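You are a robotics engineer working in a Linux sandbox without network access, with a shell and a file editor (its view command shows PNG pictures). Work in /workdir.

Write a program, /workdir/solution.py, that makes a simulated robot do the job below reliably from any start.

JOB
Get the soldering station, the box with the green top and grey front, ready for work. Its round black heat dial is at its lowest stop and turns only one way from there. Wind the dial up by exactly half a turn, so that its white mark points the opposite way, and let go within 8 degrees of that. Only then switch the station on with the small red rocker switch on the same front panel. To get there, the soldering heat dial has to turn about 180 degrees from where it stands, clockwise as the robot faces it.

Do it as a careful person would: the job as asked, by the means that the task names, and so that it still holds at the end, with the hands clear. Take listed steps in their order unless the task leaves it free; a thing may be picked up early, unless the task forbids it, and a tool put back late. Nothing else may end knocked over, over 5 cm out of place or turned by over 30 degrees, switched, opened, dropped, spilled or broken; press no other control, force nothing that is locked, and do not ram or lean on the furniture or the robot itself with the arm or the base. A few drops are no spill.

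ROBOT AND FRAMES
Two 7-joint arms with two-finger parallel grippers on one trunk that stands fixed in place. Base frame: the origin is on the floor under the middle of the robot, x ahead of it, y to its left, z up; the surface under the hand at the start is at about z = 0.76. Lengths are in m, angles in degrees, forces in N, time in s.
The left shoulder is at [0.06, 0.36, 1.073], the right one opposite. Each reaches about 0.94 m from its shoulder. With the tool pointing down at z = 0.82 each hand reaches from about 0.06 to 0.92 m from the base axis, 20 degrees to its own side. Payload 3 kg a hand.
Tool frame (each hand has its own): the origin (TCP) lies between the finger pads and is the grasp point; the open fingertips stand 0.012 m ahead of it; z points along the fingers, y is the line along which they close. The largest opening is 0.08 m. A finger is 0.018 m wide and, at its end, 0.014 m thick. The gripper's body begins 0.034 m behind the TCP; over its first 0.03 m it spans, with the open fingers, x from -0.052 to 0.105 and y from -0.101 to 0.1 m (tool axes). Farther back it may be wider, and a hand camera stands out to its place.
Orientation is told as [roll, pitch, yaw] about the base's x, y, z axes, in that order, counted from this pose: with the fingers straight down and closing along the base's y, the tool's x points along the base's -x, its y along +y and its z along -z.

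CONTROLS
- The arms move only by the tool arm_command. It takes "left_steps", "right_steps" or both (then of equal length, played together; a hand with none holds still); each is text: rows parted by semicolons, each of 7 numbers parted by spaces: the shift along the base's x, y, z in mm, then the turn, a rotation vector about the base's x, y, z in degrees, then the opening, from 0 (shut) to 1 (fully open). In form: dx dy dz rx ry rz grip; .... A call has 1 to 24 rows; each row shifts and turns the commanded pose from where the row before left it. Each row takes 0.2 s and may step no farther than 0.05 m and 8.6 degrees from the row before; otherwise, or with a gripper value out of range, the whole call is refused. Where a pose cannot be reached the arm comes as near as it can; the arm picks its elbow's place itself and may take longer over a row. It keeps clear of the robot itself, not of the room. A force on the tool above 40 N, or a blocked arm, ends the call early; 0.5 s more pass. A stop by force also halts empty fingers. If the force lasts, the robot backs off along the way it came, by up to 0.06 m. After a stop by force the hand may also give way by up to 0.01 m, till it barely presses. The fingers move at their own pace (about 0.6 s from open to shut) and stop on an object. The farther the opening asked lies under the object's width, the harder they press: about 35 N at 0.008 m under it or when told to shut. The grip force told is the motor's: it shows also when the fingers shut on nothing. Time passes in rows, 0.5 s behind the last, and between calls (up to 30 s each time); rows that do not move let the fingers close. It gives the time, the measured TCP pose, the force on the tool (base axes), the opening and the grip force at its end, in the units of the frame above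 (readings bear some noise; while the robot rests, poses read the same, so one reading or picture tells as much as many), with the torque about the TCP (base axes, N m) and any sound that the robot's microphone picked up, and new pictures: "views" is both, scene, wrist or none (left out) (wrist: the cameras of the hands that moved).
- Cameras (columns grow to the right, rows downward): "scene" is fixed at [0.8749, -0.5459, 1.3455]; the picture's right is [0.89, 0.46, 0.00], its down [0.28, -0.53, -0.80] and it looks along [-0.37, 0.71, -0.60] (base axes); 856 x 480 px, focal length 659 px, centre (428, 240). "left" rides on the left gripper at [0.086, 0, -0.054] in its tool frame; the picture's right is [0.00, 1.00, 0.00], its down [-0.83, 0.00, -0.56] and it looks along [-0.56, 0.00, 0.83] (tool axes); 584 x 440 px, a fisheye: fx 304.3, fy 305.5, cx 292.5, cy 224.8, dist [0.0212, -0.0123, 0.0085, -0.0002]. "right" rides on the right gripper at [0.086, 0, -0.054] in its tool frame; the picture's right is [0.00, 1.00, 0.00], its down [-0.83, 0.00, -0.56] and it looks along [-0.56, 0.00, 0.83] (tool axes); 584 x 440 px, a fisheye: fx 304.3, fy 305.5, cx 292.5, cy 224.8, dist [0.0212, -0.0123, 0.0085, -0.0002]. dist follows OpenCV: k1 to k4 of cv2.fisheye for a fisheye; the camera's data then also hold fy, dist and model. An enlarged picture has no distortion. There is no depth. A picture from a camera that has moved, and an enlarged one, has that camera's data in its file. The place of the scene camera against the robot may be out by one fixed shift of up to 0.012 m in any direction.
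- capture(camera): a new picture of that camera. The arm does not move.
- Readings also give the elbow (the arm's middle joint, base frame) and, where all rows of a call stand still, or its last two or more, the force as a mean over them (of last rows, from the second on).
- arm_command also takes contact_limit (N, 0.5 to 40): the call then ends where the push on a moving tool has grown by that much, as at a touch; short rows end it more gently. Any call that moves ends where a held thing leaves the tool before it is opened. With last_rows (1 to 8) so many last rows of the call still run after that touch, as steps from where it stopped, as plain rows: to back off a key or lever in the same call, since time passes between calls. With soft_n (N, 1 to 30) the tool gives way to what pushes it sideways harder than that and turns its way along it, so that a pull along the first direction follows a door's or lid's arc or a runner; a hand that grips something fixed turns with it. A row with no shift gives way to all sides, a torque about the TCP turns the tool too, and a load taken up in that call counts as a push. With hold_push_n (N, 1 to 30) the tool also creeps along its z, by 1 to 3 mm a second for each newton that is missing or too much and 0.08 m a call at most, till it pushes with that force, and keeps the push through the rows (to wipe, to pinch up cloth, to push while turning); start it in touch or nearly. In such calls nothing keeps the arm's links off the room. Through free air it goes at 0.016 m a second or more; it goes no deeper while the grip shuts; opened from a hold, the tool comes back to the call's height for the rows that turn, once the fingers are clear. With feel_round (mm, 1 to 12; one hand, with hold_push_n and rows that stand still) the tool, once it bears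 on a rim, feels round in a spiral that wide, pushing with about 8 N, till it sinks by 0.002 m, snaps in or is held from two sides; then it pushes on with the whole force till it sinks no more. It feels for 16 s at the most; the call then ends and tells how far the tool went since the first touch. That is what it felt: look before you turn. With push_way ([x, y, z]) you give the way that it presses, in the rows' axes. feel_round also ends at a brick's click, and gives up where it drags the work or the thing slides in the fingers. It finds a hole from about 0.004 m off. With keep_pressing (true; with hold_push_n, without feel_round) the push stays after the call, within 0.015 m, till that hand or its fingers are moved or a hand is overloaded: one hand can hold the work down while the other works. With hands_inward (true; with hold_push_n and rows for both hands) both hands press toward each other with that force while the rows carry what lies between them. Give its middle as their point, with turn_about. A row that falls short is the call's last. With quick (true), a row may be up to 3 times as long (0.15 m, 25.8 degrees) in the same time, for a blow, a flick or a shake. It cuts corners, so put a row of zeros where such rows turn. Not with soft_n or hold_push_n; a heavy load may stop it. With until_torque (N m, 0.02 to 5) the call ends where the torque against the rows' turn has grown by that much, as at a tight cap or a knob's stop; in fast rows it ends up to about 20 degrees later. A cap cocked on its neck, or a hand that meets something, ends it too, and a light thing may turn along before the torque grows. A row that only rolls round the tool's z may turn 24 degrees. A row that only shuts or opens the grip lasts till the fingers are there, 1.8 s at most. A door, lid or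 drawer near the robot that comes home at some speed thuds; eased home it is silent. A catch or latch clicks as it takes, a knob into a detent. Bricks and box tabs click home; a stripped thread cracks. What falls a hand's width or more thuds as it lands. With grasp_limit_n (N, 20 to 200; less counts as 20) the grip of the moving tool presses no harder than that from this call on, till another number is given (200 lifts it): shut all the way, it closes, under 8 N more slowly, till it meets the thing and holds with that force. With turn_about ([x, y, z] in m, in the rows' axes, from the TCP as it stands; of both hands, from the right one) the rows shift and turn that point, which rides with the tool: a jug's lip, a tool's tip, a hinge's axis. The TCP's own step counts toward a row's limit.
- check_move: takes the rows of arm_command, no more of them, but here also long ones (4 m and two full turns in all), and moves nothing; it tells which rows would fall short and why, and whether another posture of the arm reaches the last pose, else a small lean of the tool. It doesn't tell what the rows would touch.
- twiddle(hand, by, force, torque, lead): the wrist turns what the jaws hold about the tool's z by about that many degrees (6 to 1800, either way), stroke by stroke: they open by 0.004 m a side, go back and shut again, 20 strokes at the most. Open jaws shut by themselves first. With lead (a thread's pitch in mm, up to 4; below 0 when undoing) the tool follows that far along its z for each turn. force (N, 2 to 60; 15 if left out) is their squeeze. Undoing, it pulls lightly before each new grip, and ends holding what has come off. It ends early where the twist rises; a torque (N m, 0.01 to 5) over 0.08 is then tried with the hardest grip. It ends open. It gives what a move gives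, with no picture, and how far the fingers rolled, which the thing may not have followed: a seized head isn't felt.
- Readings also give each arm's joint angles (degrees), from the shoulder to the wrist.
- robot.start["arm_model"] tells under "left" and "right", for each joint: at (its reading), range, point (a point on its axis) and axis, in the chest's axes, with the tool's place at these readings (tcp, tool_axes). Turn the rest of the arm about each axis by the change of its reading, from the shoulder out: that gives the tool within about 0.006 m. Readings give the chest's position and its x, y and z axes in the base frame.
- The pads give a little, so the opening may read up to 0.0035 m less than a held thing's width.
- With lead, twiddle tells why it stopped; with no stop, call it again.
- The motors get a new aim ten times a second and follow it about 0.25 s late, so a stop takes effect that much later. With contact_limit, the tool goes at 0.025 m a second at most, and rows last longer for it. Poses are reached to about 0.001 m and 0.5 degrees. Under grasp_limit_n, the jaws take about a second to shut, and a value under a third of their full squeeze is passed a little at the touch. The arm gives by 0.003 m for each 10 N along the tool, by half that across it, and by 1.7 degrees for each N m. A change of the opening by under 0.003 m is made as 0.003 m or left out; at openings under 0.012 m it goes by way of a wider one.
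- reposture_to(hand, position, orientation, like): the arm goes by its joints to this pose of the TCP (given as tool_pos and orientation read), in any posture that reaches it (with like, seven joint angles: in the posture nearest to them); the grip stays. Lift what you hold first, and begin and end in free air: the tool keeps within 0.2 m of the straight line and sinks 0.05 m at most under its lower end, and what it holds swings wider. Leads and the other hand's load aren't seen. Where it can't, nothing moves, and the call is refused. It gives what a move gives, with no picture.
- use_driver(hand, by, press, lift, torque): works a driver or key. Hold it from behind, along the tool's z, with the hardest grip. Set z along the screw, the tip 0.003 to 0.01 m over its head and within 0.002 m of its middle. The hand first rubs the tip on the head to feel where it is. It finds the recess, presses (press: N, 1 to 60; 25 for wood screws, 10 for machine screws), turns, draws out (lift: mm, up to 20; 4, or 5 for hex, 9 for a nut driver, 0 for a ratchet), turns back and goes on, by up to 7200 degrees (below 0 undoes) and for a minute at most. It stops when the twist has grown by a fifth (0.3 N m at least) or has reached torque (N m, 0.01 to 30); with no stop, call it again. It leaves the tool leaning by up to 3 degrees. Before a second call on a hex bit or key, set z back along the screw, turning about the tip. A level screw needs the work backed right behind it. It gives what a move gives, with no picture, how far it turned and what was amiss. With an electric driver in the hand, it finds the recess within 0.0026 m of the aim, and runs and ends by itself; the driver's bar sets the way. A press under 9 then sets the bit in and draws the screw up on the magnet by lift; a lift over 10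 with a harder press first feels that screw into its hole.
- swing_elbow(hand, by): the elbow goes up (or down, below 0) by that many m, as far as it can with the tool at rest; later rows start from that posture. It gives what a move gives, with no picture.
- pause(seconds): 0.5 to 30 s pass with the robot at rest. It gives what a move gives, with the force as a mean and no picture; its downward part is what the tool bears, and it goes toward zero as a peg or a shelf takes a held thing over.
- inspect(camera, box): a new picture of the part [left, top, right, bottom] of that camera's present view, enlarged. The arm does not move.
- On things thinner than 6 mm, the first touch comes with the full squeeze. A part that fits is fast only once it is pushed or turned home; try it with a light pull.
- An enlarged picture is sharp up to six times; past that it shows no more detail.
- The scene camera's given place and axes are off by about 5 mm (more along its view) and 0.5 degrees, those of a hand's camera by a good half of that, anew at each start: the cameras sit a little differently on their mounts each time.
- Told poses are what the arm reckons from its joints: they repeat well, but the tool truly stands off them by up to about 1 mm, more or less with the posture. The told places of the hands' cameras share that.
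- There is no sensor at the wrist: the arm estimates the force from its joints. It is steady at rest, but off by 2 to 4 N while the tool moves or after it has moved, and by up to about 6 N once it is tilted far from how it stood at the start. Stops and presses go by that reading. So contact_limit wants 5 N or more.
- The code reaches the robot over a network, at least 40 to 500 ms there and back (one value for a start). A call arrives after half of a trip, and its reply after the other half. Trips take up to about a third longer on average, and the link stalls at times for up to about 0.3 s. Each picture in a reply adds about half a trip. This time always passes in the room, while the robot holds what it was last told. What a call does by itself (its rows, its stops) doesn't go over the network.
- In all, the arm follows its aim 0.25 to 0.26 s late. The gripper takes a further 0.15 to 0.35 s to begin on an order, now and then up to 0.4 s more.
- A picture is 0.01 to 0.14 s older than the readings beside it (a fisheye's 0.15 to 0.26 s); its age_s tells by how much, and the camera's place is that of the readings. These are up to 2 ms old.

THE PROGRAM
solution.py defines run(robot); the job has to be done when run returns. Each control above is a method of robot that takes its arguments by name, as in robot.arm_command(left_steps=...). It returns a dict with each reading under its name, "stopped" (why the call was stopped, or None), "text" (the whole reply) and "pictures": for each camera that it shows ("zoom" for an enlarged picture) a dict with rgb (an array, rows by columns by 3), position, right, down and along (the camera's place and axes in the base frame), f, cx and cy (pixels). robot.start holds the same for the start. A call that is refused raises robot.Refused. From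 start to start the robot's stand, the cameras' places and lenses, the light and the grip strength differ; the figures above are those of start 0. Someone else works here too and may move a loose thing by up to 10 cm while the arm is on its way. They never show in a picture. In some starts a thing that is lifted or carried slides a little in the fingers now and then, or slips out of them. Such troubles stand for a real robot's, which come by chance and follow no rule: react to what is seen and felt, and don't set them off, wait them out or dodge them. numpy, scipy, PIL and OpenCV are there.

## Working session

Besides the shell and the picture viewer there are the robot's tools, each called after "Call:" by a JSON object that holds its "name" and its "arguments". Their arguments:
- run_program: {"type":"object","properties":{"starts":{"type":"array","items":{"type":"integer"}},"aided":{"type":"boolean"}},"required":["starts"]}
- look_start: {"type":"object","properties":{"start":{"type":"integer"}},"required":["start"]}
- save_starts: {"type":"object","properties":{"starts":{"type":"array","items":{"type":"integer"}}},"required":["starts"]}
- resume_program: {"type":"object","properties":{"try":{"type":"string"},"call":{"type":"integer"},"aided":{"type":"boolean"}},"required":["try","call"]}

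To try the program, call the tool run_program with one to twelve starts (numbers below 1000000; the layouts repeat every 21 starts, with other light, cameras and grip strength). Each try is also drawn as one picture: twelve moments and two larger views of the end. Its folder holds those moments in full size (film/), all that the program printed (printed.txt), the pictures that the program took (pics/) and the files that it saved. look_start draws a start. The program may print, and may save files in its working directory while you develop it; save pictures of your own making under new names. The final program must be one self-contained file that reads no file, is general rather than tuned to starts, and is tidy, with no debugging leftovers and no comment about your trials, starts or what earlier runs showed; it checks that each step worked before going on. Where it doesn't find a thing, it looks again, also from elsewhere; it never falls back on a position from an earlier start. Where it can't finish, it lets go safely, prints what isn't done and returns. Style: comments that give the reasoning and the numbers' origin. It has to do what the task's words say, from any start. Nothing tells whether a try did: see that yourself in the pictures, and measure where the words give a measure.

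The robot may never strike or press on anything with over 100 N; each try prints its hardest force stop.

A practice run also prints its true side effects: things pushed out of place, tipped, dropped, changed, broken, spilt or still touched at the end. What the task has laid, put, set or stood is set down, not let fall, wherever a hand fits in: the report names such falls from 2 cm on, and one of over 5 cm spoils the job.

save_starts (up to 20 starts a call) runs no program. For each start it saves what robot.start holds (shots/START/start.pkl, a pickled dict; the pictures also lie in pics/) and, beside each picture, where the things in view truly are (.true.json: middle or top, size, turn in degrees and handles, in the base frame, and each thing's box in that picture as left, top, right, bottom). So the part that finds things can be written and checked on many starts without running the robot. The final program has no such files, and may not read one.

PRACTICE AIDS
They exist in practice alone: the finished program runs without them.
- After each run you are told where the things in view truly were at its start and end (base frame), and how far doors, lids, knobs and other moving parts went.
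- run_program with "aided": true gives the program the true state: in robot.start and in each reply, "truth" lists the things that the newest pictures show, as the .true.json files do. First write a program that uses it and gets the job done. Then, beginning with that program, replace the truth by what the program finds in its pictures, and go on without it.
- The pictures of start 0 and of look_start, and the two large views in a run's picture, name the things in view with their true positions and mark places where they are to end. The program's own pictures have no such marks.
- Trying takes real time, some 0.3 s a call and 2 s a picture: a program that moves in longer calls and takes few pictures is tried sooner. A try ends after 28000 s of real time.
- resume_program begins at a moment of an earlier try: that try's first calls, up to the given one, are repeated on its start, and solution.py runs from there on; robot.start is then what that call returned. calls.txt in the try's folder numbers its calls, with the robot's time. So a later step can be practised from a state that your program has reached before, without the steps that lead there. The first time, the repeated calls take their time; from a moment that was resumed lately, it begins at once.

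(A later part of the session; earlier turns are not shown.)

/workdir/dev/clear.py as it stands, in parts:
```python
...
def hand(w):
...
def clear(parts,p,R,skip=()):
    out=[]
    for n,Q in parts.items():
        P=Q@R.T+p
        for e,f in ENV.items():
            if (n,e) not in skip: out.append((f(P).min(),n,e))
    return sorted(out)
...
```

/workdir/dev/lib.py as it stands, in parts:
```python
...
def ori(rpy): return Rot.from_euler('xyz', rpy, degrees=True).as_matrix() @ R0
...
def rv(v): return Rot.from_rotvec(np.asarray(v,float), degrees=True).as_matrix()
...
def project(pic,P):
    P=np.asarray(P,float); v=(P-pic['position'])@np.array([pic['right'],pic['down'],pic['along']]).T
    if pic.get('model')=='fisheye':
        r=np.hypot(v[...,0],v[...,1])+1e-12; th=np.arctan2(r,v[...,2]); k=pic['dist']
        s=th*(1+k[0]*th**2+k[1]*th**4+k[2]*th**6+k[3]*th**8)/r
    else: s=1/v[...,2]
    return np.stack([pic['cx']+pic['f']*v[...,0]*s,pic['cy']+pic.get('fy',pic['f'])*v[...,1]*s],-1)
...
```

View /tmp/b.png

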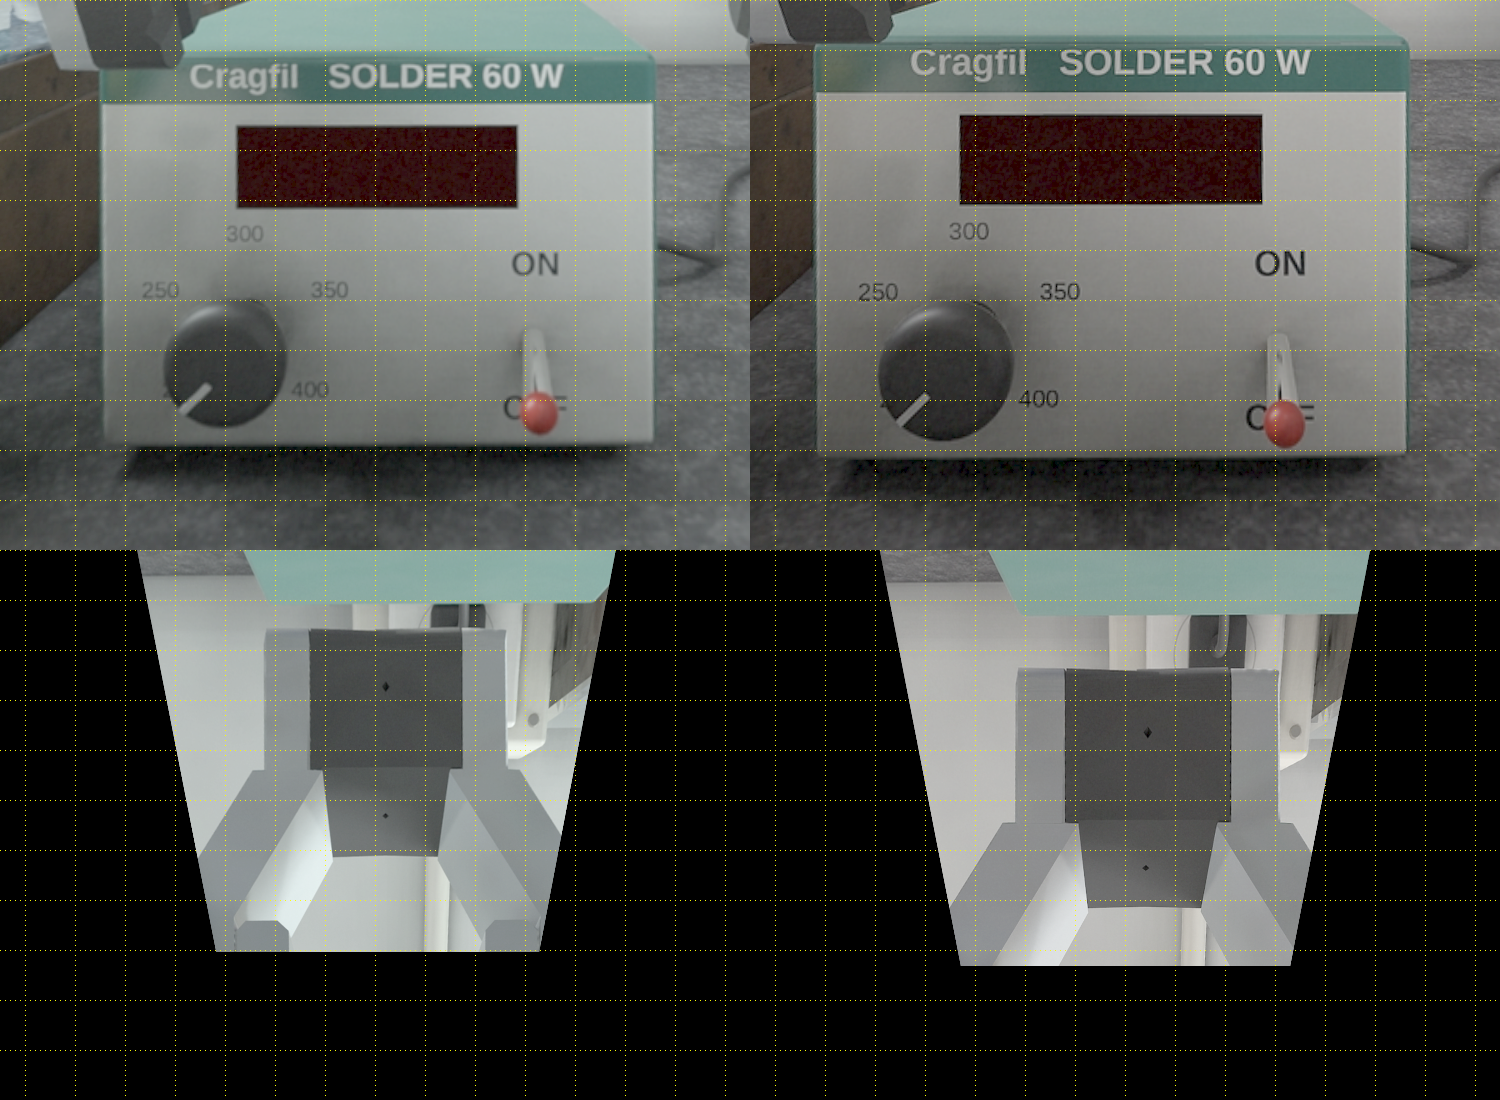

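```bash
cd /workdir; cat > dev/ba.py <<'EOF'
import sys; sys.path.insert(0,'/workdir/dev')
from lib import *
from scipy.optimize import least_squares
from scipy.ndimage import map_coordinates, gaussian_filter1d
np.set_printoptions(precision=2,suppress=True,linewidth=200)
def corr(pic,c):
    M=np.array([pic['right'],pic['down'],pic['along']]); M2=rv(c[3:6])@M
    s=1+(c[6]/100 if len(c)>6 else 0)
    q=dict(pic,position=pic['position']+M.T@(np.asarray(c[:3])/1000),right=M2[0],down=M2[1],along=M2[2],f=pic['f']*s)
    if 'fy' in q: q['fy']=q['fy']*s
    return q
def panel(g):
    L,Rr,B,T,dl,dr,db,dt=np.array(g)/1000; t=np.linspace(.08,.92,12)[:,None]; P=[];N=[]
    def seg(a,b,n):
        P.append((1-t)*np.array([0,*a])+t*np.array([0,*b])); N.append(np.tile([0,*n],(len(t),1)))
    seg((L,B),(L,T),(-1,0)); seg((Rr,B),(Rr,T),(1,0)); seg((L,B),(Rr,B),(0,1)); seg((L,T),(Rr,T),(0,-1))
    seg((dl,db),(dl,dt),(1,0)); seg((dr,db),(dr,dt),(-1,0)); seg((dl,db),(dr,db),(0,-1)); seg((dl,dt),(dr,dt),(0,1))
    return np.vstack(P),np.vstack(N).astype(float)
def measure(pic,light,P,N,reach):
    st=np.linspace(-reach,reach,41); q=project(pic,P[:,None]+st[None,:,None]*N[:,None])
    pr=map_coordinates(light,[q[...,1],q[...,0]],order=1,mode='nearest'); g=gaussian_filter1d(pr,1.5,axis=1,order=1)
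    k=np.clip(g.argmax(1),1,39); i=np.arange(len(P)); a,b,c=g[i,k-1],g[i,k],g[i,k+1]
    off=st[k]+np.clip((a-c)/(2*(a-2*b+c)-1e-9),-1,1)*(st[1]-st[0])
    px=project(pic,P+off[:,None]*N); tang=project(pic,P+0.001*np.cross(N,[1,0,0]))-project(pic,P); n=tang[:,::-1]*[1,-1]
    return px,n/np.linalg.norm(n,axis=1)[:,None]
if __name__=='__main__':
    S=[1,2,8,16,3,37,15,20]; V=[]
    for s in S:
        P=pickle.load(open(f'runs/009_start{s}/e5.pkl','rb')); d=pickle.load(open(f'shots/{s}/start.pkl','rb'))
        R=ori(d['right_orientation']); p=d['pictures']['right']; print(s,R.T@(p['position']-d['right_tool_pos'])*1000,R.T@p['along'],p['f'],p['cx'],p['cy'])
        V.append([(x['pic'],x['pic']['rgb'].min(2).astype(float),np.array(P[0]['dial']['pivot'])+[0,-0.028,-0.033]) for x in P if x['tag'] in('lookout','far','hover')])
    g=np.array([57,-57,10,80.5,29,-29,59,76.]); C=np.zeros((len(S),7))
    for it,reach in enumerate([.006,.005,.004,.003,.002,.002]):
        Pn,N=panel(g); M=[[measure(corr(p,C[i]),l,Pn+O,N,reach) for p,l,O in V[i]] for i in range(len(S))]
        def res(i,c,g): 
            Pn,_=panel(g); return np.concatenate([((project(corr(p,c),Pn+O)-px)*n).sum(1) for (p,l,O),(px,n) in zip(V[i],M[i])]+[c/np.array([3,3,5,.3,.3,.3,1 if it>2 else .01])])
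        r=least_squares(lambda x:np.concatenate([res(i,x[8+7*i:15+7*i],x[:8]) for i in range(len(S))]),np.r_[g,C.ravel()],loss='soft_l1',f_scale=.3,max_nfev=25)
        g=r.x[:8]; C=r.x[8:].reshape(-1,7)
    print(g); 
    for i,s in enumerate(S): print(s,C[i],np.median(np.abs(res(i,C[i],g)[:-7]).reshape(4,-1),axis=1))
    print(C.mean(0))
    pickle.dump((g,dict(zip(S,C))),open('dev/ba.pkl','wb'))
EOF
python3 dev/ba.py
```

```text
1 [ 86.3   -0.15 -53.8 ] [-0.56 -0.    0.83] 304.3 292.5 224.8
2 [ 85.41   0.3  -51.95] [-0.56  0.    0.83] 304.3 292.5 224.8
8 [ 86.51   0.05 -54.05] [-0.56 -0.    0.83] 304.3 292.5 224.8
16 [ 86.1   0.1 -54. ] [-0.56 -0.    0.83] 304.3 292.5 224.8
3 [ 86.1   -0.45 -53.8 ] [-0.56  0.    0.83] 304.3 292.5 224.8
37 [ 85.8   0.2 -53.9] [-0.56 -0.    0.83] 304.3 292.5 224.8
15 [ 86.51   0.06 -53.95] [-0.56  0.    0.83] 304.3 292.5 224.8
20 [ 85.9  -0.4 -53.8] [-0.56  0.    0.83] 304.3 292.5 224.8
[ 59.2  -58.68   9.46  82.36  30.52 -29.91  59.91  77.87]
1 [ 4.42  1.27 -6.58  0.07 -0.05  0.03 -1.17] [0.4  0.21 0.14 0.23]
2 [ -1.25   0.18 -11.13  -0.01  -0.19  -0.1   -0.96] [0.29 0.21 0.12 0.15]
8 [-1.13  1.03 -3.38  0.33 -0.26  0.02 -0.1 ] [0.4  0.47 0.27 0.24]
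16 [ 1.39  4.97 -3.26 -0.57 -0.23 -0.12 -0.53] [0.14 0.17 0.21 0.22]
3 [ 5.43  1.47 -3.3   0.09 -0.13  0.03 -1.13] [0.28 0.23 0.15 0.12]
37 [ 2.91  0.95  2.19  0.05 -0.08 -0.01 -0.59] [0.26 0.16 0.16 0.15]
15 [-2.2   0.51  1.21  0.04  0.1  -0.17 -0.96] [0.36 0.21 0.19 0.22]
20 [-0.04 -1.92 -0.67  0.34 -0.01  0.03 -1.32] [0.22 0.11 0.14 0.19]
[ 1.19  1.06 -3.12  0.04 -0.1  -0.04 -0.84]
```

```bash
cd /workdir; cat > dev/ba2.py <<'EOF'
from ba import *
def finger(f,w):
    t,t2,zt,zr,xn,xf=np.array(f)/1000; u=np.linspace(.15,.85,8)[:,None]; P=[];N=[];T=[]
    def seg(a,b,n,s):
        m=np.array([1,s,1]); a=np.array(a)*m;b=np.array(b)*m
        P.append((1-u)*a+u*b); N.append(np.tile(np.array(n)*m,(len(u),1))); T.append(np.tile((b-a)/np.linalg.norm(b-a),(len(u),1)))
    h=w/2
    for s in (1,-1):
        seg((xn,h+t,zr),(xn,h+t,zt),(0,1,0),s); seg((xn,h+t2,zr),(xf,h+t2,zr),(0,1,0),s)
        seg((xn,h+.002,zt),(xn,h+t,zt),(0,0,1),s); seg((xf,h+.002,zr),(xf,h+t2,zr),(-1,0,0),s)
    return np.vstack(P),np.vstack(N).astype(float),np.vstack(T)
def measure2(pic,light,P,N,T,reach):
    px,_=measure(pic,light,P,N,reach); tang=project(pic,P+0.001*T)-project(pic,P); n=tang[:,::-1]*[1,-1]
    return px,n/np.linalg.norm(n,axis=1)[:,None]
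def intool(pic,d):
    R=ori(d['right_orientation']); p=d['pictures']['right']
    return dict(pic,position=R.T@(p['position']-d['right_tool_pos']),right=R.T@p['right'],down=R.T@p['down'],along=R.T@p['along'])
if __name__=='__main__':
    np.seterr(all='ignore')
    g,C0=pickle.load(open('dev/ba.pkl','rb')); S=list(C0); V=[];F=[]
    for s in S:
        P=pickle.load(open(f'runs/009_start{s}/e5.pkl','rb')); d=pickle.load(open(f'shots/{s}/start.pkl','rb'))
        V.append([(x['pic'],x['pic']['rgb'].min(2).astype(float),np.array(P[0]['dial']['pivot'])+[0,-0.028,-0.033]) for x in P if x['tag'] in('far','hover')])
        F.append([(intool(x['pic'],d),x['pic']['rgb'].mean(2),0.0) for x in P if x['tag']=='fingers'][1:]+[(intool(d['pictures']['right'],d),d['pictures']['right']['rgb'].mean(2),d['right_gripper_width'])])
    C=np.array([C0[s] for s in S]); C[:,6]=0; C[:,:3]-=C[:,:3].mean(0); g=g*[.97,.97,1,.98,.97,.97,.99,.98]; f=np.array([8.2,7.2,10,-5,8.8,-8.8])
    for it,reach in enumerate([.004,.003,.003,.002,.0015,.0015]):
        Pn,N=panel(g); M=[[measure(corr(p,C[i]),l,Pn+O,N,reach) for p,l,O in V[i]] for i in range(len(S))]
        MF=[[measure2(corr(p,C[i]),l,*finger(f,w),reach) for p,l,w in F[i]] for i in range(len(S))]
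        def res(i,c,g,f): 
            Pn,_=panel(g); return np.concatenate([((project(corr(p,c),Pn+O)-px)*n).sum(1) for (p,l,O),(px,n) in zip(V[i],M[i])]+[((project(corr(p,c),finger(f,w)[0])-px)*n).sum(1) for (p,l,w),(px,n) in zip(F[i],MF[i])]+[c/np.array([3,3,5,.3,.3,.3,.01])])
        r=least_squares(lambda x:np.concatenate([res(i,x[14+7*i:21+7*i],x[:8],x[8:14]) for i in range(len(S))]+[[(x[12]-8.8)*100]]),np.r_[g,f,C.ravel()],loss='cauchy',f_scale=.5,max_nfev=15)
        g=r.x[:8]; f=r.x[8:14]; C=r.x[14:].reshape(-1,7)
    print(g,f); 
    for i,s in enumerate(S):
        e=np.abs(res(i,C[i],g,f)[:-7]); print(s,C[i],np.median(e[:288].reshape(3,-1),axis=1),np.median(e[288:].reshape(2,-1),axis=1))
    print(C.mean(0))
    pickle.dump((g,f,dict(zip(S,C))),open('dev/ba2.pkl','wb'))
EOF
PYTHONPATH=dev python3 dev/ba2.py
```

```text
Traceback (most recent call last):
  File "/workdir/dev/ba2.py", line 1, in <module>
    from ba import *
  File "/workdir/dev/ba.py", line 2, in <module>
    from lib import *
  File "/workdir/dev/lib.py", line 1, in <module>
    import numpy as np, cv2, pickle
ModuleNotFoundError: No module named 'cv2'
```

```bash
cd /workdir; python3 dev/ba2.py
```

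```text
[ 58.21 -58.29  11.16  83.25  29.91 -29.84  61.04  78.84] [ 8.13  6.77  5.57 -9.36  8.8  -8.01]
1 [ 3.81  2.07 -7.04  0.17 -0.18  0.05 -0.  ] [0.45 0.26 0.36] [0.39 0.48]
2 [ -1.48   3.55 -11.49  -0.57  -0.22   0.07   0.  ] [0.3  0.34 0.25] [0.26 0.45]
8 [-1.51  4.06 -3.96 -0.19 -0.34  0.1   1.2 ] [0.55 0.39 0.27] [0.43 0.42]
16 [ 2.06  4.93 -2.45 -0.21 -0.03 -0.21 -0.  ] [0.77 0.35 0.36] [0.37 0.39]
3 [ 3.31  2.95 -3.36  0.01 -0.59  0.09 -0.  ] [0.37 0.64 0.6 ] [0.41 0.41]
37 [ 3.11  2.22  2.76  0.02  0.01  0.   -0.  ] [0.18 0.18 0.25] [0.36 0.35]
15 [-1.7   3.    0.33 -0.31  0.27 -0.06  0.  ] [0.32 0.65 0.48] [0.28 0.56]
20 [ 0.16  0.26 -1.56  0.06  0.07  0.09 -0.  ] [0.25 0.16 0.34] [0.3  0.43]
[ 0.97  2.88 -3.35 -0.13 -0.13  0.02  0.15]
```

```bash
cd /workdir; cat > dev/ba3.py <<'EOF'
from ba2 import *
np.seterr(all='ignore')
f=np.array([8.13,6.8,10,-4.93,8.8,-8.0]); out={}
for s in range(41):
  d=pickle.load(open(f'shots/{s}/start.pkl','rb'))
  for h in ('right','left'):
    R=ori(d[h+'_orientation']); p=d['pictures'][h]
    pic=dict(p,position=R.T@(p['position']-d[h+'_tool_pos']),right=R.T@p['right'],down=R.T@p['down'],along=R.T@p['along'])
    l=np.log(p['rgb'].mean(2)+10); P,N,T=finger(f,d[h+'_gripper_width'])
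    G=np.stack(np.meshgrid(np.arange(-10,10.1,1),np.arange(-10,10.1,1),np.arange(-16,16.1,2)),-1).reshape(-1,3)
    M=np.array([pic['right'],pic['down'],pic['along']]); off=-(G/1000)@M
    def val(Q): q=project(pic,Q[None]+off[:,None]); return map_coordinates(l,[q[...,1],q[...,0]],order=1,mode='nearest')
    sc=np.clip(val(P+.001*N)-val(P-.001*N),-.3,.3).mean(1); c=np.r_[G[sc.argmax()],0,0,0.]
    for reach in (.002,.0015):
        px,n=measure2(corr(pic,c),p['rgb'].mean(2),P,N,T,reach)
        r=least_squares(lambda c:np.r_[((project(corr(pic,c),P)-px)*n).sum(1),c[3:]/[.02,.02,.3]],c,loss='cauchy',f_scale=.3); c=r.x
    out[s,h]=np.r_[c,sc.max(),np.median(np.abs(r.fun))]
A=np.array(list(out.values())); print(A.mean(0),np.median(A,0),A.std(0),A.min(0),A.max(0),sep='\n')
for s in [1,2,8,16,3,37,15,20]: print(s,out[s,'right'])
EOF
python3 dev/ba3.py
```

```text
[-0.11  0.93  2.48  0.    0.    0.07  0.24  0.27]
[-0.12  0.92  2.79  0.    0.    0.07  0.25  0.25]
[2.27 2.05 3.87 0.   0.   0.23 0.04 0.14]
[ -8.17  -3.67 -11.26  -0.    -0.    -0.9    0.15   0.17]
[ 6.82  5.6  13.    0.    0.    0.65  0.3   1.15]
1 [ 4.4  -0.2  -3.71  0.   -0.   -0.    0.25  0.23]
2 [-0.73  0.31 -7.08 -0.   -0.   -0.07  0.22  0.2 ]
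8 [-0.73  1.52  1.11  0.   -0.    0.02  0.17  0.33]
16 [ 2.3   2.26  1.55 -0.   -0.   -0.14  0.26  0.19]
3 [ 4.44  0.57  0.29 -0.   -0.    0.1   0.29  0.25]
37 [ 3.14 -0.17  6.38  0.    0.    0.18  0.3   0.28]
15 [-2.04  0.11  4.1   0.    0.   -0.01  0.29  0.23]
20 [ 0.2  -2.06  1.95  0.   -0.    0.07  0.29  0.18]
```

Create /workdir/solution.py:
```python
"""Wind the soldering station's heat dial up by half a turn, then switch the station on.

Both controls sit about 0.03 m above the bench, and the hand is 0.2 m wide: a hand that
gripped the dial could hardly turn without meeting the bench or what stands beside the
station. So the right hand keeps one attitude, squarely before the panel, and rolls the
dial's rim with one fingertip, stroke by stroke, while its camera reads the white mark.
Then it pinches the switch's red tip and lifts it from OFF to ON.

Lengths are in m and angles in degrees. The station's frame has its origin on the bench
under the middle of the front panel, x into the panel, y to the left and z up.
"""
import cv2
import numpy as np
from scipy.ndimage import gaussian_filter1d, map_coordinates
from scipy.optimize import least_squares
from scipy.spatial.transform import Rotation

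BENCH_Z = 0.76  # from the robot's description; only seeds the search

# The station's own sizes, measured in hand camera pictures. Rectangles: half width, bottom, top.
STATION_DEPTH, STATION_HEIGHT = 0.13, 0.09
PANEL = (0.057, 0.0095, 0.0805)
DISPLAY = (0.0292, 0.0590, 0.0765)
# The dial's head is a flat ellipsoid on a stem; the mark is a radial bar on its face.
DIAL_RADIUS, DIAL_HALF_THICKNESS, DIAL_STANDOFF = 0.012, 0.005, 0.014
MARK_WIDTH, MARK_SPAN = 0.0017, (0.0048, 0.0098)
# The switch is a lever, pivoted in the panel, that swings from below level (OFF) to above (ON).
LEVER_LENGTH, LEVER_SWING, TIP_RADIUS = 0.019, 24.0, 0.0035

# A finger's dark pad in the tool frame, measured likewise: its x and z ranges, and how far
# out from the gripping face it meets the light metal on its camera side and on its rear.
PAD_X, PAD_Z, PAD_SEAMS = (-0.008, 0.0088), (-0.005, 0.010), (0.0092, 0.0079)
MAX_OPENING, FINGER_THICKNESS, FINGERTIP_Z = 0.08, 0.014, 0.012  # from the robot's description

# Leaning the fingers 30 degrees forward keeps the hand's body about 0.015 m off the station's
# top edge, and its camera as far off the bench, level with the dial.
ROLL_LEAN = 30.0
STROKE = 0.0088  # leaves 0.0026 m of the fingertip's thickness spare at each end
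PRESS, MAX_PRESS = 0.0025, 0.0045  # at the arm's give of 0.003 m per 10 N: 8 N and 15 N
STROKE_LOSS = 4.0  # degrees of each stroke that go into the arm's sideways give
LOOK_HEIGHT = 0.012  # from this high the fingertip hides nothing of the dial
HALF_TURN, AIM, TOLERANCE = 180.0, 3.0, 8.0  # the aim leaves most of the job's tolerance spare

# At the switch the hand is lower still, so its camera has to be on the upper side. A lean of
# 25 degrees then leaves about 0.01 m to the station; the greater ones reach a little farther.
PINCH_LEANS = (25.0, 28.0, 31.0)
PINCH_GRIP = 0.3  # 0.024 m: room round the 0.007 m tip, with the fingers clear of the dial
PINCH_POINT = np.array([0.002, 0.0, 0.005])  # on the pads, toward the corner nearest the panel

# Places (TCP, yaw) high over the near part of the bench from which to look for the station.
LOOKOUTS = (((0.60, -0.06, 1.00), 0), ((0.50, -0.06, 1.06), 0),
            ((0.55, -0.20, 1.08), 15), ((0.55, 0.05, 1.08), -15))
LEFT_HAND_PARK = (0.50, 0.36, 1.05)  # before its own shoulder, out of the right hand's way


class Setback(Exception):
    """A step did not work; the message says what was seen or felt."""


# ---------------------------------------------------------------- geometry

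X, Y, Z = np.eye(3)
FINGERS_DOWN = np.diag([-1.0, 1.0, -1.0])  # tool axes at orientation [0, 0, 0]


def turn(axis, degrees):
    """Rotation matrix about a unit axis; an array of angles gives an array of matrices."""
    return Rotation.from_rotvec(np.multiply.outer(degrees, axis), degrees=True).as_matrix()


def tool_axes(yaw, lean):
    """Tool axes with the fingers leaning forward from straight down, facing along yaw."""
    return turn(Z, yaw) @ turn(Y, -lean) @ FINGERS_DOWN


def wrap(degrees):
    return (degrees + 180.0) % 360.0 - 180.0


def grid(*ranges):
    """All combinations of the given values, one to a row."""
    return np.stack(np.meshgrid(*ranges), axis=-1).reshape(-1, len(ranges))


def around(middle, span, step):
    return middle + np.arange(-span, span + step / 2, step)


class Station:
    """The station's frame, from its pose (x, y, z, yaw) in the base frame."""

    def __init__(self, pose):
        self.origin, self.yaw = np.array(pose[:3]), pose[3]
        self.axes = turn(Z, self.yaw)

    def to_base(self, points):
        return self.origin + np.asarray(points) @ self.axes.T


class View:
    """A camera's place, axes (columns: right, down, along) and lens, with its picture."""

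    def __init__(self, picture, position=None, axes=None):
        self.picture = picture
        self.rgb = np.asarray(picture["rgb"], dtype=float)
        if position is None:
            position = picture["position"]
            axes = np.column_stack([picture[name] for name in ("right", "down", "along")])
        self.position, self.axes = np.asarray(position), axes
        self.focal = np.array([picture["f"], picture.get("fy", picture["f"])])
        self.centre = np.array([picture["cx"], picture["cy"]])
        self.fisheye = picture.get("model") == "fisheye"

    def project(self, points):
        local = (points - self.position) @ self.axes
        if self.fisheye:
            radius = np.hypot(local[..., 0], local[..., 1]) + 1e-12
            angle = np.arctan2(radius, local[..., 2])
            scale = angle * np.polyval([*self.picture["dist"][::-1], 1.0], angle ** 2) / radius
        else:
            scale = 1.0 / np.maximum(local[..., 2], 1e-6)
        return self.centre + self.focal * local[..., :2] * scale[..., None]

    def sample(self, image, points):
        pixels = self.project(points)
        return map_coordinates(image, [pixels[..., 1], pixels[..., 0]], order=1, mode="nearest")


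# ---------------------------------------------------------------- outlines
# An outline is an array (samples, 3, 3). Each sample holds a point on an edge, a point PROBE
# toward the edge's bright side and a point PROBE along the edge, so that all move as one.

PROBE = 0.001


def edge(start, end, bright_side, samples=8):
    start, end = np.array(start, dtype=float), np.array(end, dtype=float)
    points = np.linspace(start, end, samples + 2)[1:-1]  # the corners are blurred: leave them out
    along = (end - start) / np.linalg.norm(end - start)
    return np.stack([points, points + PROBE * bright_side, points + PROBE * along], axis=1)


def rectangle(size, bright_inside):
    half, bottom, top = size
    sign = 1 if bright_inside else -1
    return np.concatenate([edge((0, half, bottom), (0, half, top), -sign * Y),
                           edge((0, -half, bottom), (0, -half, top), sign * Y),
                           edge((0, -half, bottom), (0, half, bottom), sign * Z),
                           edge((0, -half, top), (0, half, top), -sign * Z)])


def circle(radius, bright_inside, samples=32):
    spokes = turn(X, np.arange(samples) * 360.0 / samples) @ Z
    bright_side = -spokes if bright_inside else spokes
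    points = radius * spokes
    return np.stack([points, points + PROBE * bright_side,
                     points + PROBE * np.cross(X, spokes)], axis=1)


def pad_outline(opening):
    """Both pads' seams with the metal, which show on any background, and their free edges."""
    (far, near), (rear, tip) = PAD_X, PAD_Z
    edges = []
    for side in (1, -1):
        face, seam, rear_seam = side * (opening / 2 + np.array([0.002, *PAD_SEAMS]))
        edges += [edge((near, seam, rear), (near, seam, tip), side * Y, 10),
                  edge((near, rear_seam, rear), (far, rear_seam, rear), side * Y, 10),
                  edge((near, face, tip), (near, seam, tip), Z, 5),
                  edge((far, face, rear), (far, rear_seam, rear), -X, 5)]
    return np.concatenate(edges)


def placed(outline, rotations, shifts):
    """One copy of the outline for each rotation and shift."""
    return np.einsum("nij,skj->nski", rotations, outline) + shifts[:, None, None]


def contrast(view, image, outlines, reach):
    """Log ratio of the bright side to the dark side, which holds in any light."""
    points = outlines[..., 0, :]
    step = (outlines[..., 1, :] - points) * reach / PROBE
    floor = 6.0  # about the grain of a dim picture
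    return np.log((view.sample(image, points + step) + floor)
                  / (view.sample(image, points - step) + floor))


def find_edges(view, image, outline, reach):
    """The pixels of the steepest rise within reach of each sample, and the edges' normals."""
    points, across = outline[:, 0], (outline[:, 1] - outline[:, 0]) / PROBE
    steps, pitch = np.linspace(-reach, reach, 41, retstep=True)
    profiles = view.sample(image, points[:, None] + steps[:, None] * across[:, None])
    slopes = gaussian_filter1d(profiles, 1.5, axis=1, order=1)
    peak = np.clip(slopes.argmax(axis=1), 1, len(steps) - 2)
    before, at, after = (slopes[np.arange(len(peak)), peak + k] for k in (-1, 0, 1))
    vertex = (after - before) / np.maximum(2 * (2 * at - before - after), 1e-9)
    offsets = steps[peak] + pitch * np.clip(vertex, -1, 1)
    tangents = view.project(outline[:, 2]) - view.project(points)
    normals = tangents[:, ::-1] * [1, -1] / np.linalg.norm(tangents, axis=1)[:, None]
    return view.project(points + offsets[:, None] * across), normals


def fit_outline(view, image, place, guesses, reach):
    """Lay an outline on the image's edges.

    place turns rows of parameters into outlines; reach is about the guesses' spacing. Returns
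    the fitted parameters and the share of the outline that then lies on a real edge.
    """
    # Capping each sample's vote keeps a few strong edges from outvoting a whole outline.
    votes = np.concatenate([np.clip(contrast(view, image, place(part), reach), -0.5, 0.5).mean(1)
                            for part in np.array_split(guesses, 1 + len(guesses) // 2000)])
    params = guesses[votes.argmax()]
    for span in (1.5 * reach, reach, reach):
        pixels, normals = find_edges(view, image, place(params[None])[0], span)

        def misses(trial):
            return np.sum((view.project(place(trial[None])[0, :, 0]) - pixels) * normals, axis=1)

        fit = least_squares(misses, params, loss="cauchy", x_scale="jac", max_nfev=30)
        params = fit.x
    outline = place(params[None])[0]
    pixel_size = np.linalg.norm(outline[0, 0] - view.position) / view.focal[0]
    close = np.abs(fit.fun) < max(1.0, 0.0005 / pixel_size)  # within a pixel or 0.5 mm
    return params, np.mean(close & (contrast(view, image, outline, reach) > 0.15))


# ---------------------------------------------------------------- seeing things

def fit_pads(view, opening):
    """Where the fingers truly are for a camera whose told place is given in the tool frame.

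    Returns the shift and the roll, both in the camera's axes, and the fit's share.
    """
    outline = (pad_outline(opening) - view.position) @ view.axes

    def place(rows):
        return placed(outline, turn(Z, rows[:, 3]), rows[:, :3]) @ view.axes.T + view.position

    # The mount is out by some 0.003 m, more along the view: search over three times that.
    guesses = grid(around(0, 0.01, 0.001), around(0, 0.01, 0.001), around(0, 0.016, 0.002), [0.0])
    params, share = fit_outline(view, view.rgb.mean(axis=2), place, guesses, 0.001)
    return params[:3], params[3], share


def fit_station(view, guesses, reach):
    """The station's pose from the outlines of its grey panel and dark display, or None."""
    outline = np.concatenate([rectangle(PANEL, True), rectangle(DISPLAY, False)])
    # The weakest colour is high on the grey, and low on the green, the display and the bench.
    pose, share = fit_outline(view, view.rgb.min(axis=2),
                              lambda rows: placed(outline, turn(Z, rows[:, 3]), rows[:, :3]),
                              guesses, reach)
    return Station(pose) if share > 0.6 else None


def find_station(view):
    """Try the large green patches of a wide picture as the station's top."""
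    hsv = cv2.cvtColor(view.rgb.astype(np.uint8), cv2.COLOR_RGB2HSV)
    green = cv2.inRange(hsv, (60, 55, 25), (92, 255, 255))  # sea green, with room for colour casts
    green = cv2.morphologyEx(green, cv2.MORPH_OPEN, np.ones((5, 5), np.uint8))
    _, _, stats, centroids = cv2.connectedComponentsWithStats(green)
    tops = grid(np.arange(0.4, 1.3, 0.004), np.arange(-0.6, 0.6, 0.004), [BENCH_Z + STATION_HEIGHT])
    top_pixels = view.project(tops)
    for patch in 1 + np.argsort(-stats[1:, cv2.CC_STAT_AREA])[:4]:
        x, y, _ = tops[np.linalg.norm(top_pixels - centroids[patch], axis=1).argmin()]
        guesses = grid(around(x, 0.048, 0.004), around(y, 0.048, 0.004), [BENCH_Z], around(0, 40, 8))
        guesses[:, :3] -= turn(Z, guesses[:, 3]) @ X * STATION_DEPTH / 2
        station = fit_station(view, guesses, 0.004)
        if station:
            return station
    return None


def refit_station(view, station):
    """The station's pose in a closer picture, if it is within 0.02 m of where it was seen."""
    x, y, z = station.origin
    guesses = grid(around(x, 0.021, 0.003), around(y, 0.021, 0.003), around(z, 0.012, 0.003),
                   around(station.yaw, 8, 8))
    return fit_station(view, guesses, 0.0025)


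def fit_disc(view, image, station, outline, standoff, guesses, reach):
    """The middle, in the station's frame, of a round thing before the panel, and its share."""
    def place(rows):
        return station.to_base(outline + np.insert(rows, 0, -standoff, axis=1)[:, None, None])

    params, share = fit_outline(view, image, place, guesses, reach)
    return np.array([-standoff, *params]), share


def panel_places(step):
    """Places (y, z) on the panel, below the display, where a control may be."""
    return grid(around(0, PANEL[0], step), np.arange(PANEL[1], DISPLAY[1], step))


def find_dial(view, station, near=None):
    """The middle of the dial's head: a dark disc on the grey panel."""
    guesses = (panel_places(0.0015) if near is None else
               grid(around(near[1], 0.006, 0.001), around(near[2], 0.006, 0.001)))
    middle, share = fit_disc(view, view.rgb.mean(axis=2), station, circle(DIAL_RADIUS, False),
                             DIAL_STANDOFF, guesses, 0.0015)
    if share < 0.45:  # the stem, the scale's figures and the glint spoil part of the rim
        raise Setback("the dial is not to be seen")
    return middle


def read_mark(view, station, dial):
    """The white mark's direction, clockwise from straight up as the robot faces it."""
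    inner, outer = MARK_SPAN
    bar = np.concatenate([edge((0, side * MARK_WIDTH / 2, inner), (0, side * MARK_WIDTH / 2, outer),
                               -side * Y, 12) for side in (1, -1)])
    face = dial - DIAL_HALF_THICKNESS * X

    def place(rows):
        # The bar may shift sideways, so that an error in the dial's middle doesn't turn it.
        rotations = turn(X, rows[:, 0])
        return station.to_base(placed(bar, rotations, face + rotations @ Y * rows[:, 1:]))

    guesses = grid(np.arange(0.0, 360.0, 3.0), around(0, 0.0015, 0.0005))
    (angle, _), share = fit_outline(view, view.rgb.mean(axis=2), place, guesses, 0.0006)
    if share < 0.7:
        raise Setback("the dial's white mark is not to be seen")
    return angle


def find_tip(view, station):
    """The middle of the switch's red tip; it stands equally far out at OFF and at ON."""
    redness = np.maximum(view.rgb[..., 0] - view.rgb[..., 1:].max(axis=2), 0)
    standoff = LEVER_LENGTH * np.cos(np.radians(LEVER_SWING))
    middle, share = fit_disc(view, redness, station, circle(TIP_RADIUS, True), standoff,
                             panel_places(0.001), 0.0015)
    if share < 0.45:
        raise Setback("the switch's red tip is not to be seen")
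    return middle


def display_is_lit(view, station):
    """Glowing digits outshine the panel's grey; a dead display is far darker than it."""
    half, bottom, top = DISPLAY
    across = around(0, 0.9 * half, 0.0005)
    red = view.rgb[..., 0]
    digits = view.sample(red, station.to_base(grid([0], across, np.arange(bottom, top, 0.0005))))
    grey = view.sample(red, station.to_base(grid([0], across, [bottom - 0.002])))
    return np.mean(digits > np.median(grey)) > 0.1


# ---------------------------------------------------------------- the robot

class Arm:
    """Moves one hand along straight lines, keeping track of the commanded pose."""

    def __init__(self, robot, hand):
        self.robot, self.hand, self.reply, self.grip = robot, hand, robot.start, 1.0
        self.position, self.axes = self.measured()

    def measured(self):
        angles = self.reply[self.hand + "_orientation"]
        axes = Rotation.from_euler("xyz", angles, degrees=True).as_matrix() @ FINGERS_DOWN
        return np.array(self.reply[self.hand + "_tool_pos"]), axes

    @property
    def opening(self):
        return self.reply[self.hand + "_gripper_width"]

    def follow(self, path, axes=None, **options):
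        """Go through (position, longest step) pairs, turning to axes on the way to the first.

        A repeated position gives a row that stands still. Returns why it stopped, or None.
        """
        poses, rows = [(self.position, self.axes)], []
        axes = self.axes if axes is None else axes
        for target, step in path:
            start, start_axes = poses[-1]
            spin = Rotation.from_matrix(axes @ start_axes.T).as_rotvec(degrees=True)
            # A row may turn by 8.6 degrees at most.
            count = 1 + int(max(np.linalg.norm(target - start) / step, np.linalg.norm(spin) / 8))
            shift = (target - start) / count
            for k in range(1, count + 1):
                poses.append((start + k * shift, turn(spin, k / count) @ start_axes))
                rows.append(" ".join("%.4f" % v for v in (*shift * 1000, *spin / count, self.grip)))
        for first in range(0, len(rows), 24):
            steps = {self.hand + "_steps": "; ".join(rows[first:first + 24])}
            self.reply = self.robot.arm_command(**steps, **options)
            self.position, self.axes = poses[min(first + 24, len(rows))]
            position, measured_axes = self.measured()
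            # Poses are met to 0.001 m, and a pressed finger gives by up to 0.005 m more.
            if self.reply["stopped"] or np.linalg.norm(position - self.position) > 0.006:
                self.position, self.axes = position, measured_axes
                return self.reply["stopped"] or "the pose is out of reach"
        return None

    def go(self, target, axes=None, step=0.03, **options):
        """Move in free air; the still row at the end lets the arm settle for a picture."""
        target = np.array(target, dtype=float)
        stopped = self.follow([(target, step), (target, step)], axes, **options)
        if stopped:
            raise Setback("the %s hand did not get through: %s" % (self.hand, stopped))

    def set_grip(self, grip, **options):
        self.grip = grip
        self.follow([(self.position, 1.0)], **options)


class HandCamera:
    """An arm's camera, with its mount's error taken out by looking at the fingers."""

    def __init__(self, robot, arm):
        self.robot, self.arm = robot, arm
        told = View(robot.start["pictures"][arm.hand])
        position, axes = arm.measured()
        self.mount = View(told.picture, (told.position - position) @ axes, axes.T @ told.axes)
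        self.shift, self.roll, self.calibrated = np.zeros(3), 0.0, False

    def corrected(self, picture):
        told = View(picture)
        axes = told.axes @ turn(Z, -self.roll)
        return View(picture, told.position - axes @ self.shift, axes)

    def enlarge(self, tool_points):
        """An enlarged picture of the part of the view that holds these points."""
        pixels = self.mount.project(tool_points)
        size = np.array(self.mount.rgb.shape[1::-1])
        low = np.clip(pixels.min(axis=0), 0, size - 60)
        high = np.clip(pixels.max(axis=0), low + 60, size)
        box = [int(v) for v in (*low, *high)]
        return self.robot.inspect(camera=self.arm.hand, box=box)["pictures"]["zoom"]

    def calibrate(self):
        pads = pad_outline(self.arm.opening)[:, 0]
        margin = grid([0.0], [-0.014, 0.014], [-0.014, 0.014])  # covers the mount's error
        picture = self.enlarge((pads[:, None] + margin).reshape(-1, 3))
        shift, roll, share = fit_pads(View(picture, self.mount.position, self.mount.axes),
                                      self.arm.opening)
        if share > 0.6:
            self.shift, self.roll, self.calibrated = shift, roll, True

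    def wide(self):
        return self.corrected(self.robot.capture(camera=self.arm.hand)["pictures"][self.arm.hand])

    def close(self, station, middle, half):
        """An enlarged view of a square about a point of the station."""
        corners = station.to_base(middle + grid([0.0], [-half, half], [-half, half]))
        position, axes = self.arm.measured()
        return self.corrected(self.enlarge((corners - position) @ axes))


# ---------------------------------------------------------------- the job

class Job:
    def __init__(self, robot):
        self.robot = robot
        self.arm = Arm(robot, "right")
        self.camera = HandCamera(robot, self.arm)
        self.station = self.dial = None
        self.first_mark = None  # the mark's direction at the lowest stop
        self.way_out = []  # poses that lead back into free air, the next one last
        self.to_do = ["wind the dial up by half a turn", "switch the station on",
                      "check both at the end"]

    # -- getting there and back

    def advance(self, target, axes=None, **options):
        """Move on toward the panel, remembering the way back."""
        self.way_out.append((self.arm.position, self.arm.axes))
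        self.arm.go(target, axes, **options)

    def withdraw(self):
        """Let go, and go back the way the hand came; open fully only once it is clear."""
        if self.arm.grip < PINCH_GRIP:
            self.arm.set_grip(PINCH_GRIP)
        while self.way_out:
            self.arm.go(*self.way_out[-1], step=0.015)
            self.way_out.pop()
        if self.arm.grip < 1.0:
            self.arm.set_grip(1.0)

    def face_panel(self, distance, height):
        """Stand before the panel, with the left finger about in line with the dial."""
        self.arm.go(self.station.to_base([-distance, -0.019, height]),
                    tool_axes(self.station.yaw, ROLL_LEAN))

    def look_at_panel(self):
        """A close picture of the panel; brings the station's pose up to date."""
        view = self.camera.close(self.station, np.array([0.0, 0.0, STATION_HEIGHT / 2]), 0.08)
        self.station = refit_station(view, self.station)
        if self.station is None:
            raise Setback("the station's panel is not where it was seen")
        return view

    def search(self):
        for position, yaw in LOOKOUTS:
            self.arm.go(position, tool_axes(yaw, 25.0))
            if not self.camera.calibrated:
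                self.camera.calibrate()
            self.station = find_station(self.camera.wide())
            if self.station:
                return
        raise Setback("the station is not to be seen from any lookout")

    def survey(self):
        """Look at the panel from close by, with the whole hand still above the station's top."""
        if self.station is None or not self.camera.calibrated:
            self.search()
            self.face_panel(0.12, 0.16)
            if not self.camera.calibrated:
                self.camera.calibrate()
            if not self.camera.calibrated:
                raise Setback("the hand's camera does not make out the fingers")
            self.look_at_panel()
        self.face_panel(0.06, 0.115)
        view = self.look_at_panel()
        self.dial = find_dial(view, self.station)
        return view

    # -- the dial

    def over_dial(self, offset, height):
        """The TCP that puts the left fingertip's middle so far left of and above the rim."""
        axes = tool_axes(0.0, ROLL_LEAN)
        radii = np.array([DIAL_HALF_THICKNESS, DIAL_RADIUS, DIAL_RADIUS])
        # The flat fingertip touches the ellipsoid where their normals agree.
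        rim = self.dial - radii ** 2 * axes[:, 2] / np.linalg.norm(radii * axes[:, 2])
        fingertip = [0.0, (MAX_OPENING + FINGER_THICKNESS) / 2 - offset, FINGERTIP_Z + height]
        return self.station.to_base(rim - axes @ fingertip)

    def turned(self, view):
        """How far the dial is up from its stop; its whole travel lies within -45 to 315."""
        mark = read_mark(view, self.station, self.dial)
        if self.first_mark is None:
            self.first_mark = mark
        return 135.0 + wrap(mark - self.first_mark - 135.0)

    def look_at_dial(self):
        view = self.camera.close(self.station, self.dial, 0.026)
        dial = find_dial(view, self.station, near=self.dial)
        if np.linalg.norm(dial - self.dial) > 0.003:
            raise Setback("the dial is not where it was seen")
        return self.turned(view)

    def feel_for_rim(self):
        """Lower the fingertip onto the rim; returns its height against where it was seen."""
        along, deepest = self.arm.axes[:, 2], -0.005
        # The force reading is off by up to 4 N in motion, so a touch needs 6 N; a stop high
        # above the rim is that error, and the finger goes on.
        for _ in range(3):
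            if not self.arm.follow([(self.over_dial(0.0, deepest), 0.002)], contact_limit=6):
                break
            height = (self.over_dial(0.0, 0.0) - self.arm.position) @ along
            # After a stop the commanded pose lies on the line, as far along as the tool got.
            self.arm.position = self.over_dial(0.0, height)
            self.arm.axes = tool_axes(self.station.yaw, ROLL_LEAN)
            if height < 0.003:
                return height
        raise Setback("the fingertip did not feel the dial where it was seen")

    def stroke(self, length, rim, press):
        """Roll the rim's top to the right (clockwise), or back if the length is negative."""
        def at(offset, height, step):
            return self.over_dial(offset, rim + height), step

        begin, end = length / 2, -length / 2
        # The repeated points let the arm, which runs 0.25 s late, finish one leg before the next.
        path = [at(begin, 0.003, 0.005), at(begin, 0.003, 0.005),
                at(begin, -press, 0.002), at(begin, -press, 0.002),
                at(end, -press, 0.002), at(end, -press, 0.002),
                at(end, 0.003, 0.002), at(0.0, LOOK_HEIGHT, 0.005), at(0.0, LOOK_HEIGHT, 0.005)]
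        stopped = self.arm.follow(path, contact_limit=22)
        if stopped:
            raise Setback("a stroke on the dial ended early: " + stopped)

    def wind_dial(self):
        self.survey()
        axes = tool_axes(self.station.yaw, ROLL_LEAN)
        self.advance(self.over_dial(0.0, LOOK_HEIGHT), axes, step=0.005, contact_limit=10)
        angle = self.look_at_dial()
        self.way_out.append((self.arm.position, axes))
        rim, press = self.feel_for_rim(), PRESS
        per_degree = np.radians(DIAL_RADIUS)
        losses = {1.0: STROKE_LOSS, -1.0: STROKE_LOSS}
        for _ in range(16):  # five full strokes make half a turn; the rest are for trimming
            to_go = HALF_TURN - angle
            if abs(to_go) <= AIM:
                break
            way = np.sign(to_go)
            # Equal shares keep the last stroke from being a short one.
            share = abs(to_go) / np.ceil(abs(to_go) / (STROKE / per_degree - STROKE_LOSS))
            self.stroke(way * (share + losses[way]) * per_degree, rim, press)
            before, angle = angle, self.look_at_dial()
            lack = share - way * (angle - before)
            if lack < 10.0:  # the strokes scatter by 2 to 3 degrees; more than this is a slip
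                losses[way] = np.clip(losses[way] + lack / 2, 0.0, 2 * STROKE_LOSS)
            elif press < MAX_PRESS:
                press += 0.001
            else:
                raise Setback("the dial does not follow the finger")
        self.withdraw()
        angle = self.turned(self.survey())
        # The mark reads to about a degree from here; twice that is kept in hand.
        if abs(angle - HALF_TURN) > TOLERANCE - 2.0:
            raise Setback("the dial stands at %.0f degrees" % angle)

    # -- the switch

    def switch_on(self, lean):
        view = self.survey()
        if display_is_lit(view, self.station):
            return
        tip = find_tip(view, self.station)
        upright = tool_axes(self.station.yaw, lean)
        axes = upright @ turn(Z, 180.0)

        def holding(angle):
            """The TCP that holds the tip with the lever so far above level."""
            lever = LEVER_LENGTH * (turn(Y, angle) - turn(Y, -LEVER_SWING)) @ -X
            return self.station.to_base(tip + lever) - axes @ PINCH_POINT

        # Turn the camera to the top well above the bench, the way that the wrist has room for.
        aloft = holding(-LEVER_SWING) - 0.17 * axes[:, 2]
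        self.advance(aloft, upright)
        self.arm.grip = PINCH_GRIP
        self.advance(aloft, upright @ turn(Z, -90.0))
        self.advance(aloft, axes)
        self.advance(holding(-LEVER_SWING) - 0.08 * axes[:, 2])
        self.advance(holding(-LEVER_SWING), step=0.005, contact_limit=10)
        self.arm.set_grip(0.0, grasp_limit_n=20)  # the lightest grip there is
        if not TIP_RADIUS < self.arm.opening < 3 * TIP_RADIUS:
            raise Setback("the fingers did not close on the switch's tip")
        # The lever snaps over against about 5 N. Whether it got there shows on the display.
        self.arm.follow([(holding(angle), 0.002) for angle in around(0.0, LEVER_SWING, 8.0)],
                        contact_limit=15)
        self.withdraw()
        if not display_is_lit(self.survey(), self.station):
            raise Setback("the display stayed dark")

    # -- the whole

    def check_result(self):
        view = self.survey()
        angle = self.turned(view)
        if abs(angle - HALF_TURN) > TOLERANCE or not display_is_lit(view, self.station):
            raise Setback("the dial stands at %.0f degrees, or the display is dark" % angle)
        print("The dial is wound up by %.1f degrees and the station is on." % angle)

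    def persist(self, tries):
        """Make the tries in turn till one works, looking for the station anew after a setback."""
        for number, attempt in enumerate(tries, 1):
            try:
                attempt()
                self.to_do.pop(0)
                return
            except Setback as setback:
                if number == len(tries):
                    raise
                print("Trying again: %s." % setback)
                self.step_back()
                self.station = None

    def step_back(self):
        """Withdraw, and rise clear of everything on the bench."""
        self.withdraw()
        if self.arm.position[2] < BENCH_Z + 0.18:
            self.arm.go(self.arm.position - 0.12 * self.arm.axes[:, 2])

    def do(self):
        Arm(self.robot, "left").go(LEFT_HAND_PARK)
        self.persist([self.wind_dial] * 4)
        self.persist([lambda lean=lean: self.switch_on(lean)
                      for lean in PINCH_LEANS[:1] + PINCH_LEANS])
        self.persist([self.check_result] * 2)


def run(robot):
    job = Job(robot)
    try:
        job.do()
    except (Setback, robot.Refused) as trouble:
        print("Stopped: %s. Not done: %s." % (trouble, "; ".join(job.to_do)))
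    try:
        job.step_back()
    except (Setback, robot.Refused) as trouble:
        print("The hand could not go all the way back: %s." % trouble)
```

```text
Existing file was successfully overwritten at /workdir/solution.py
```

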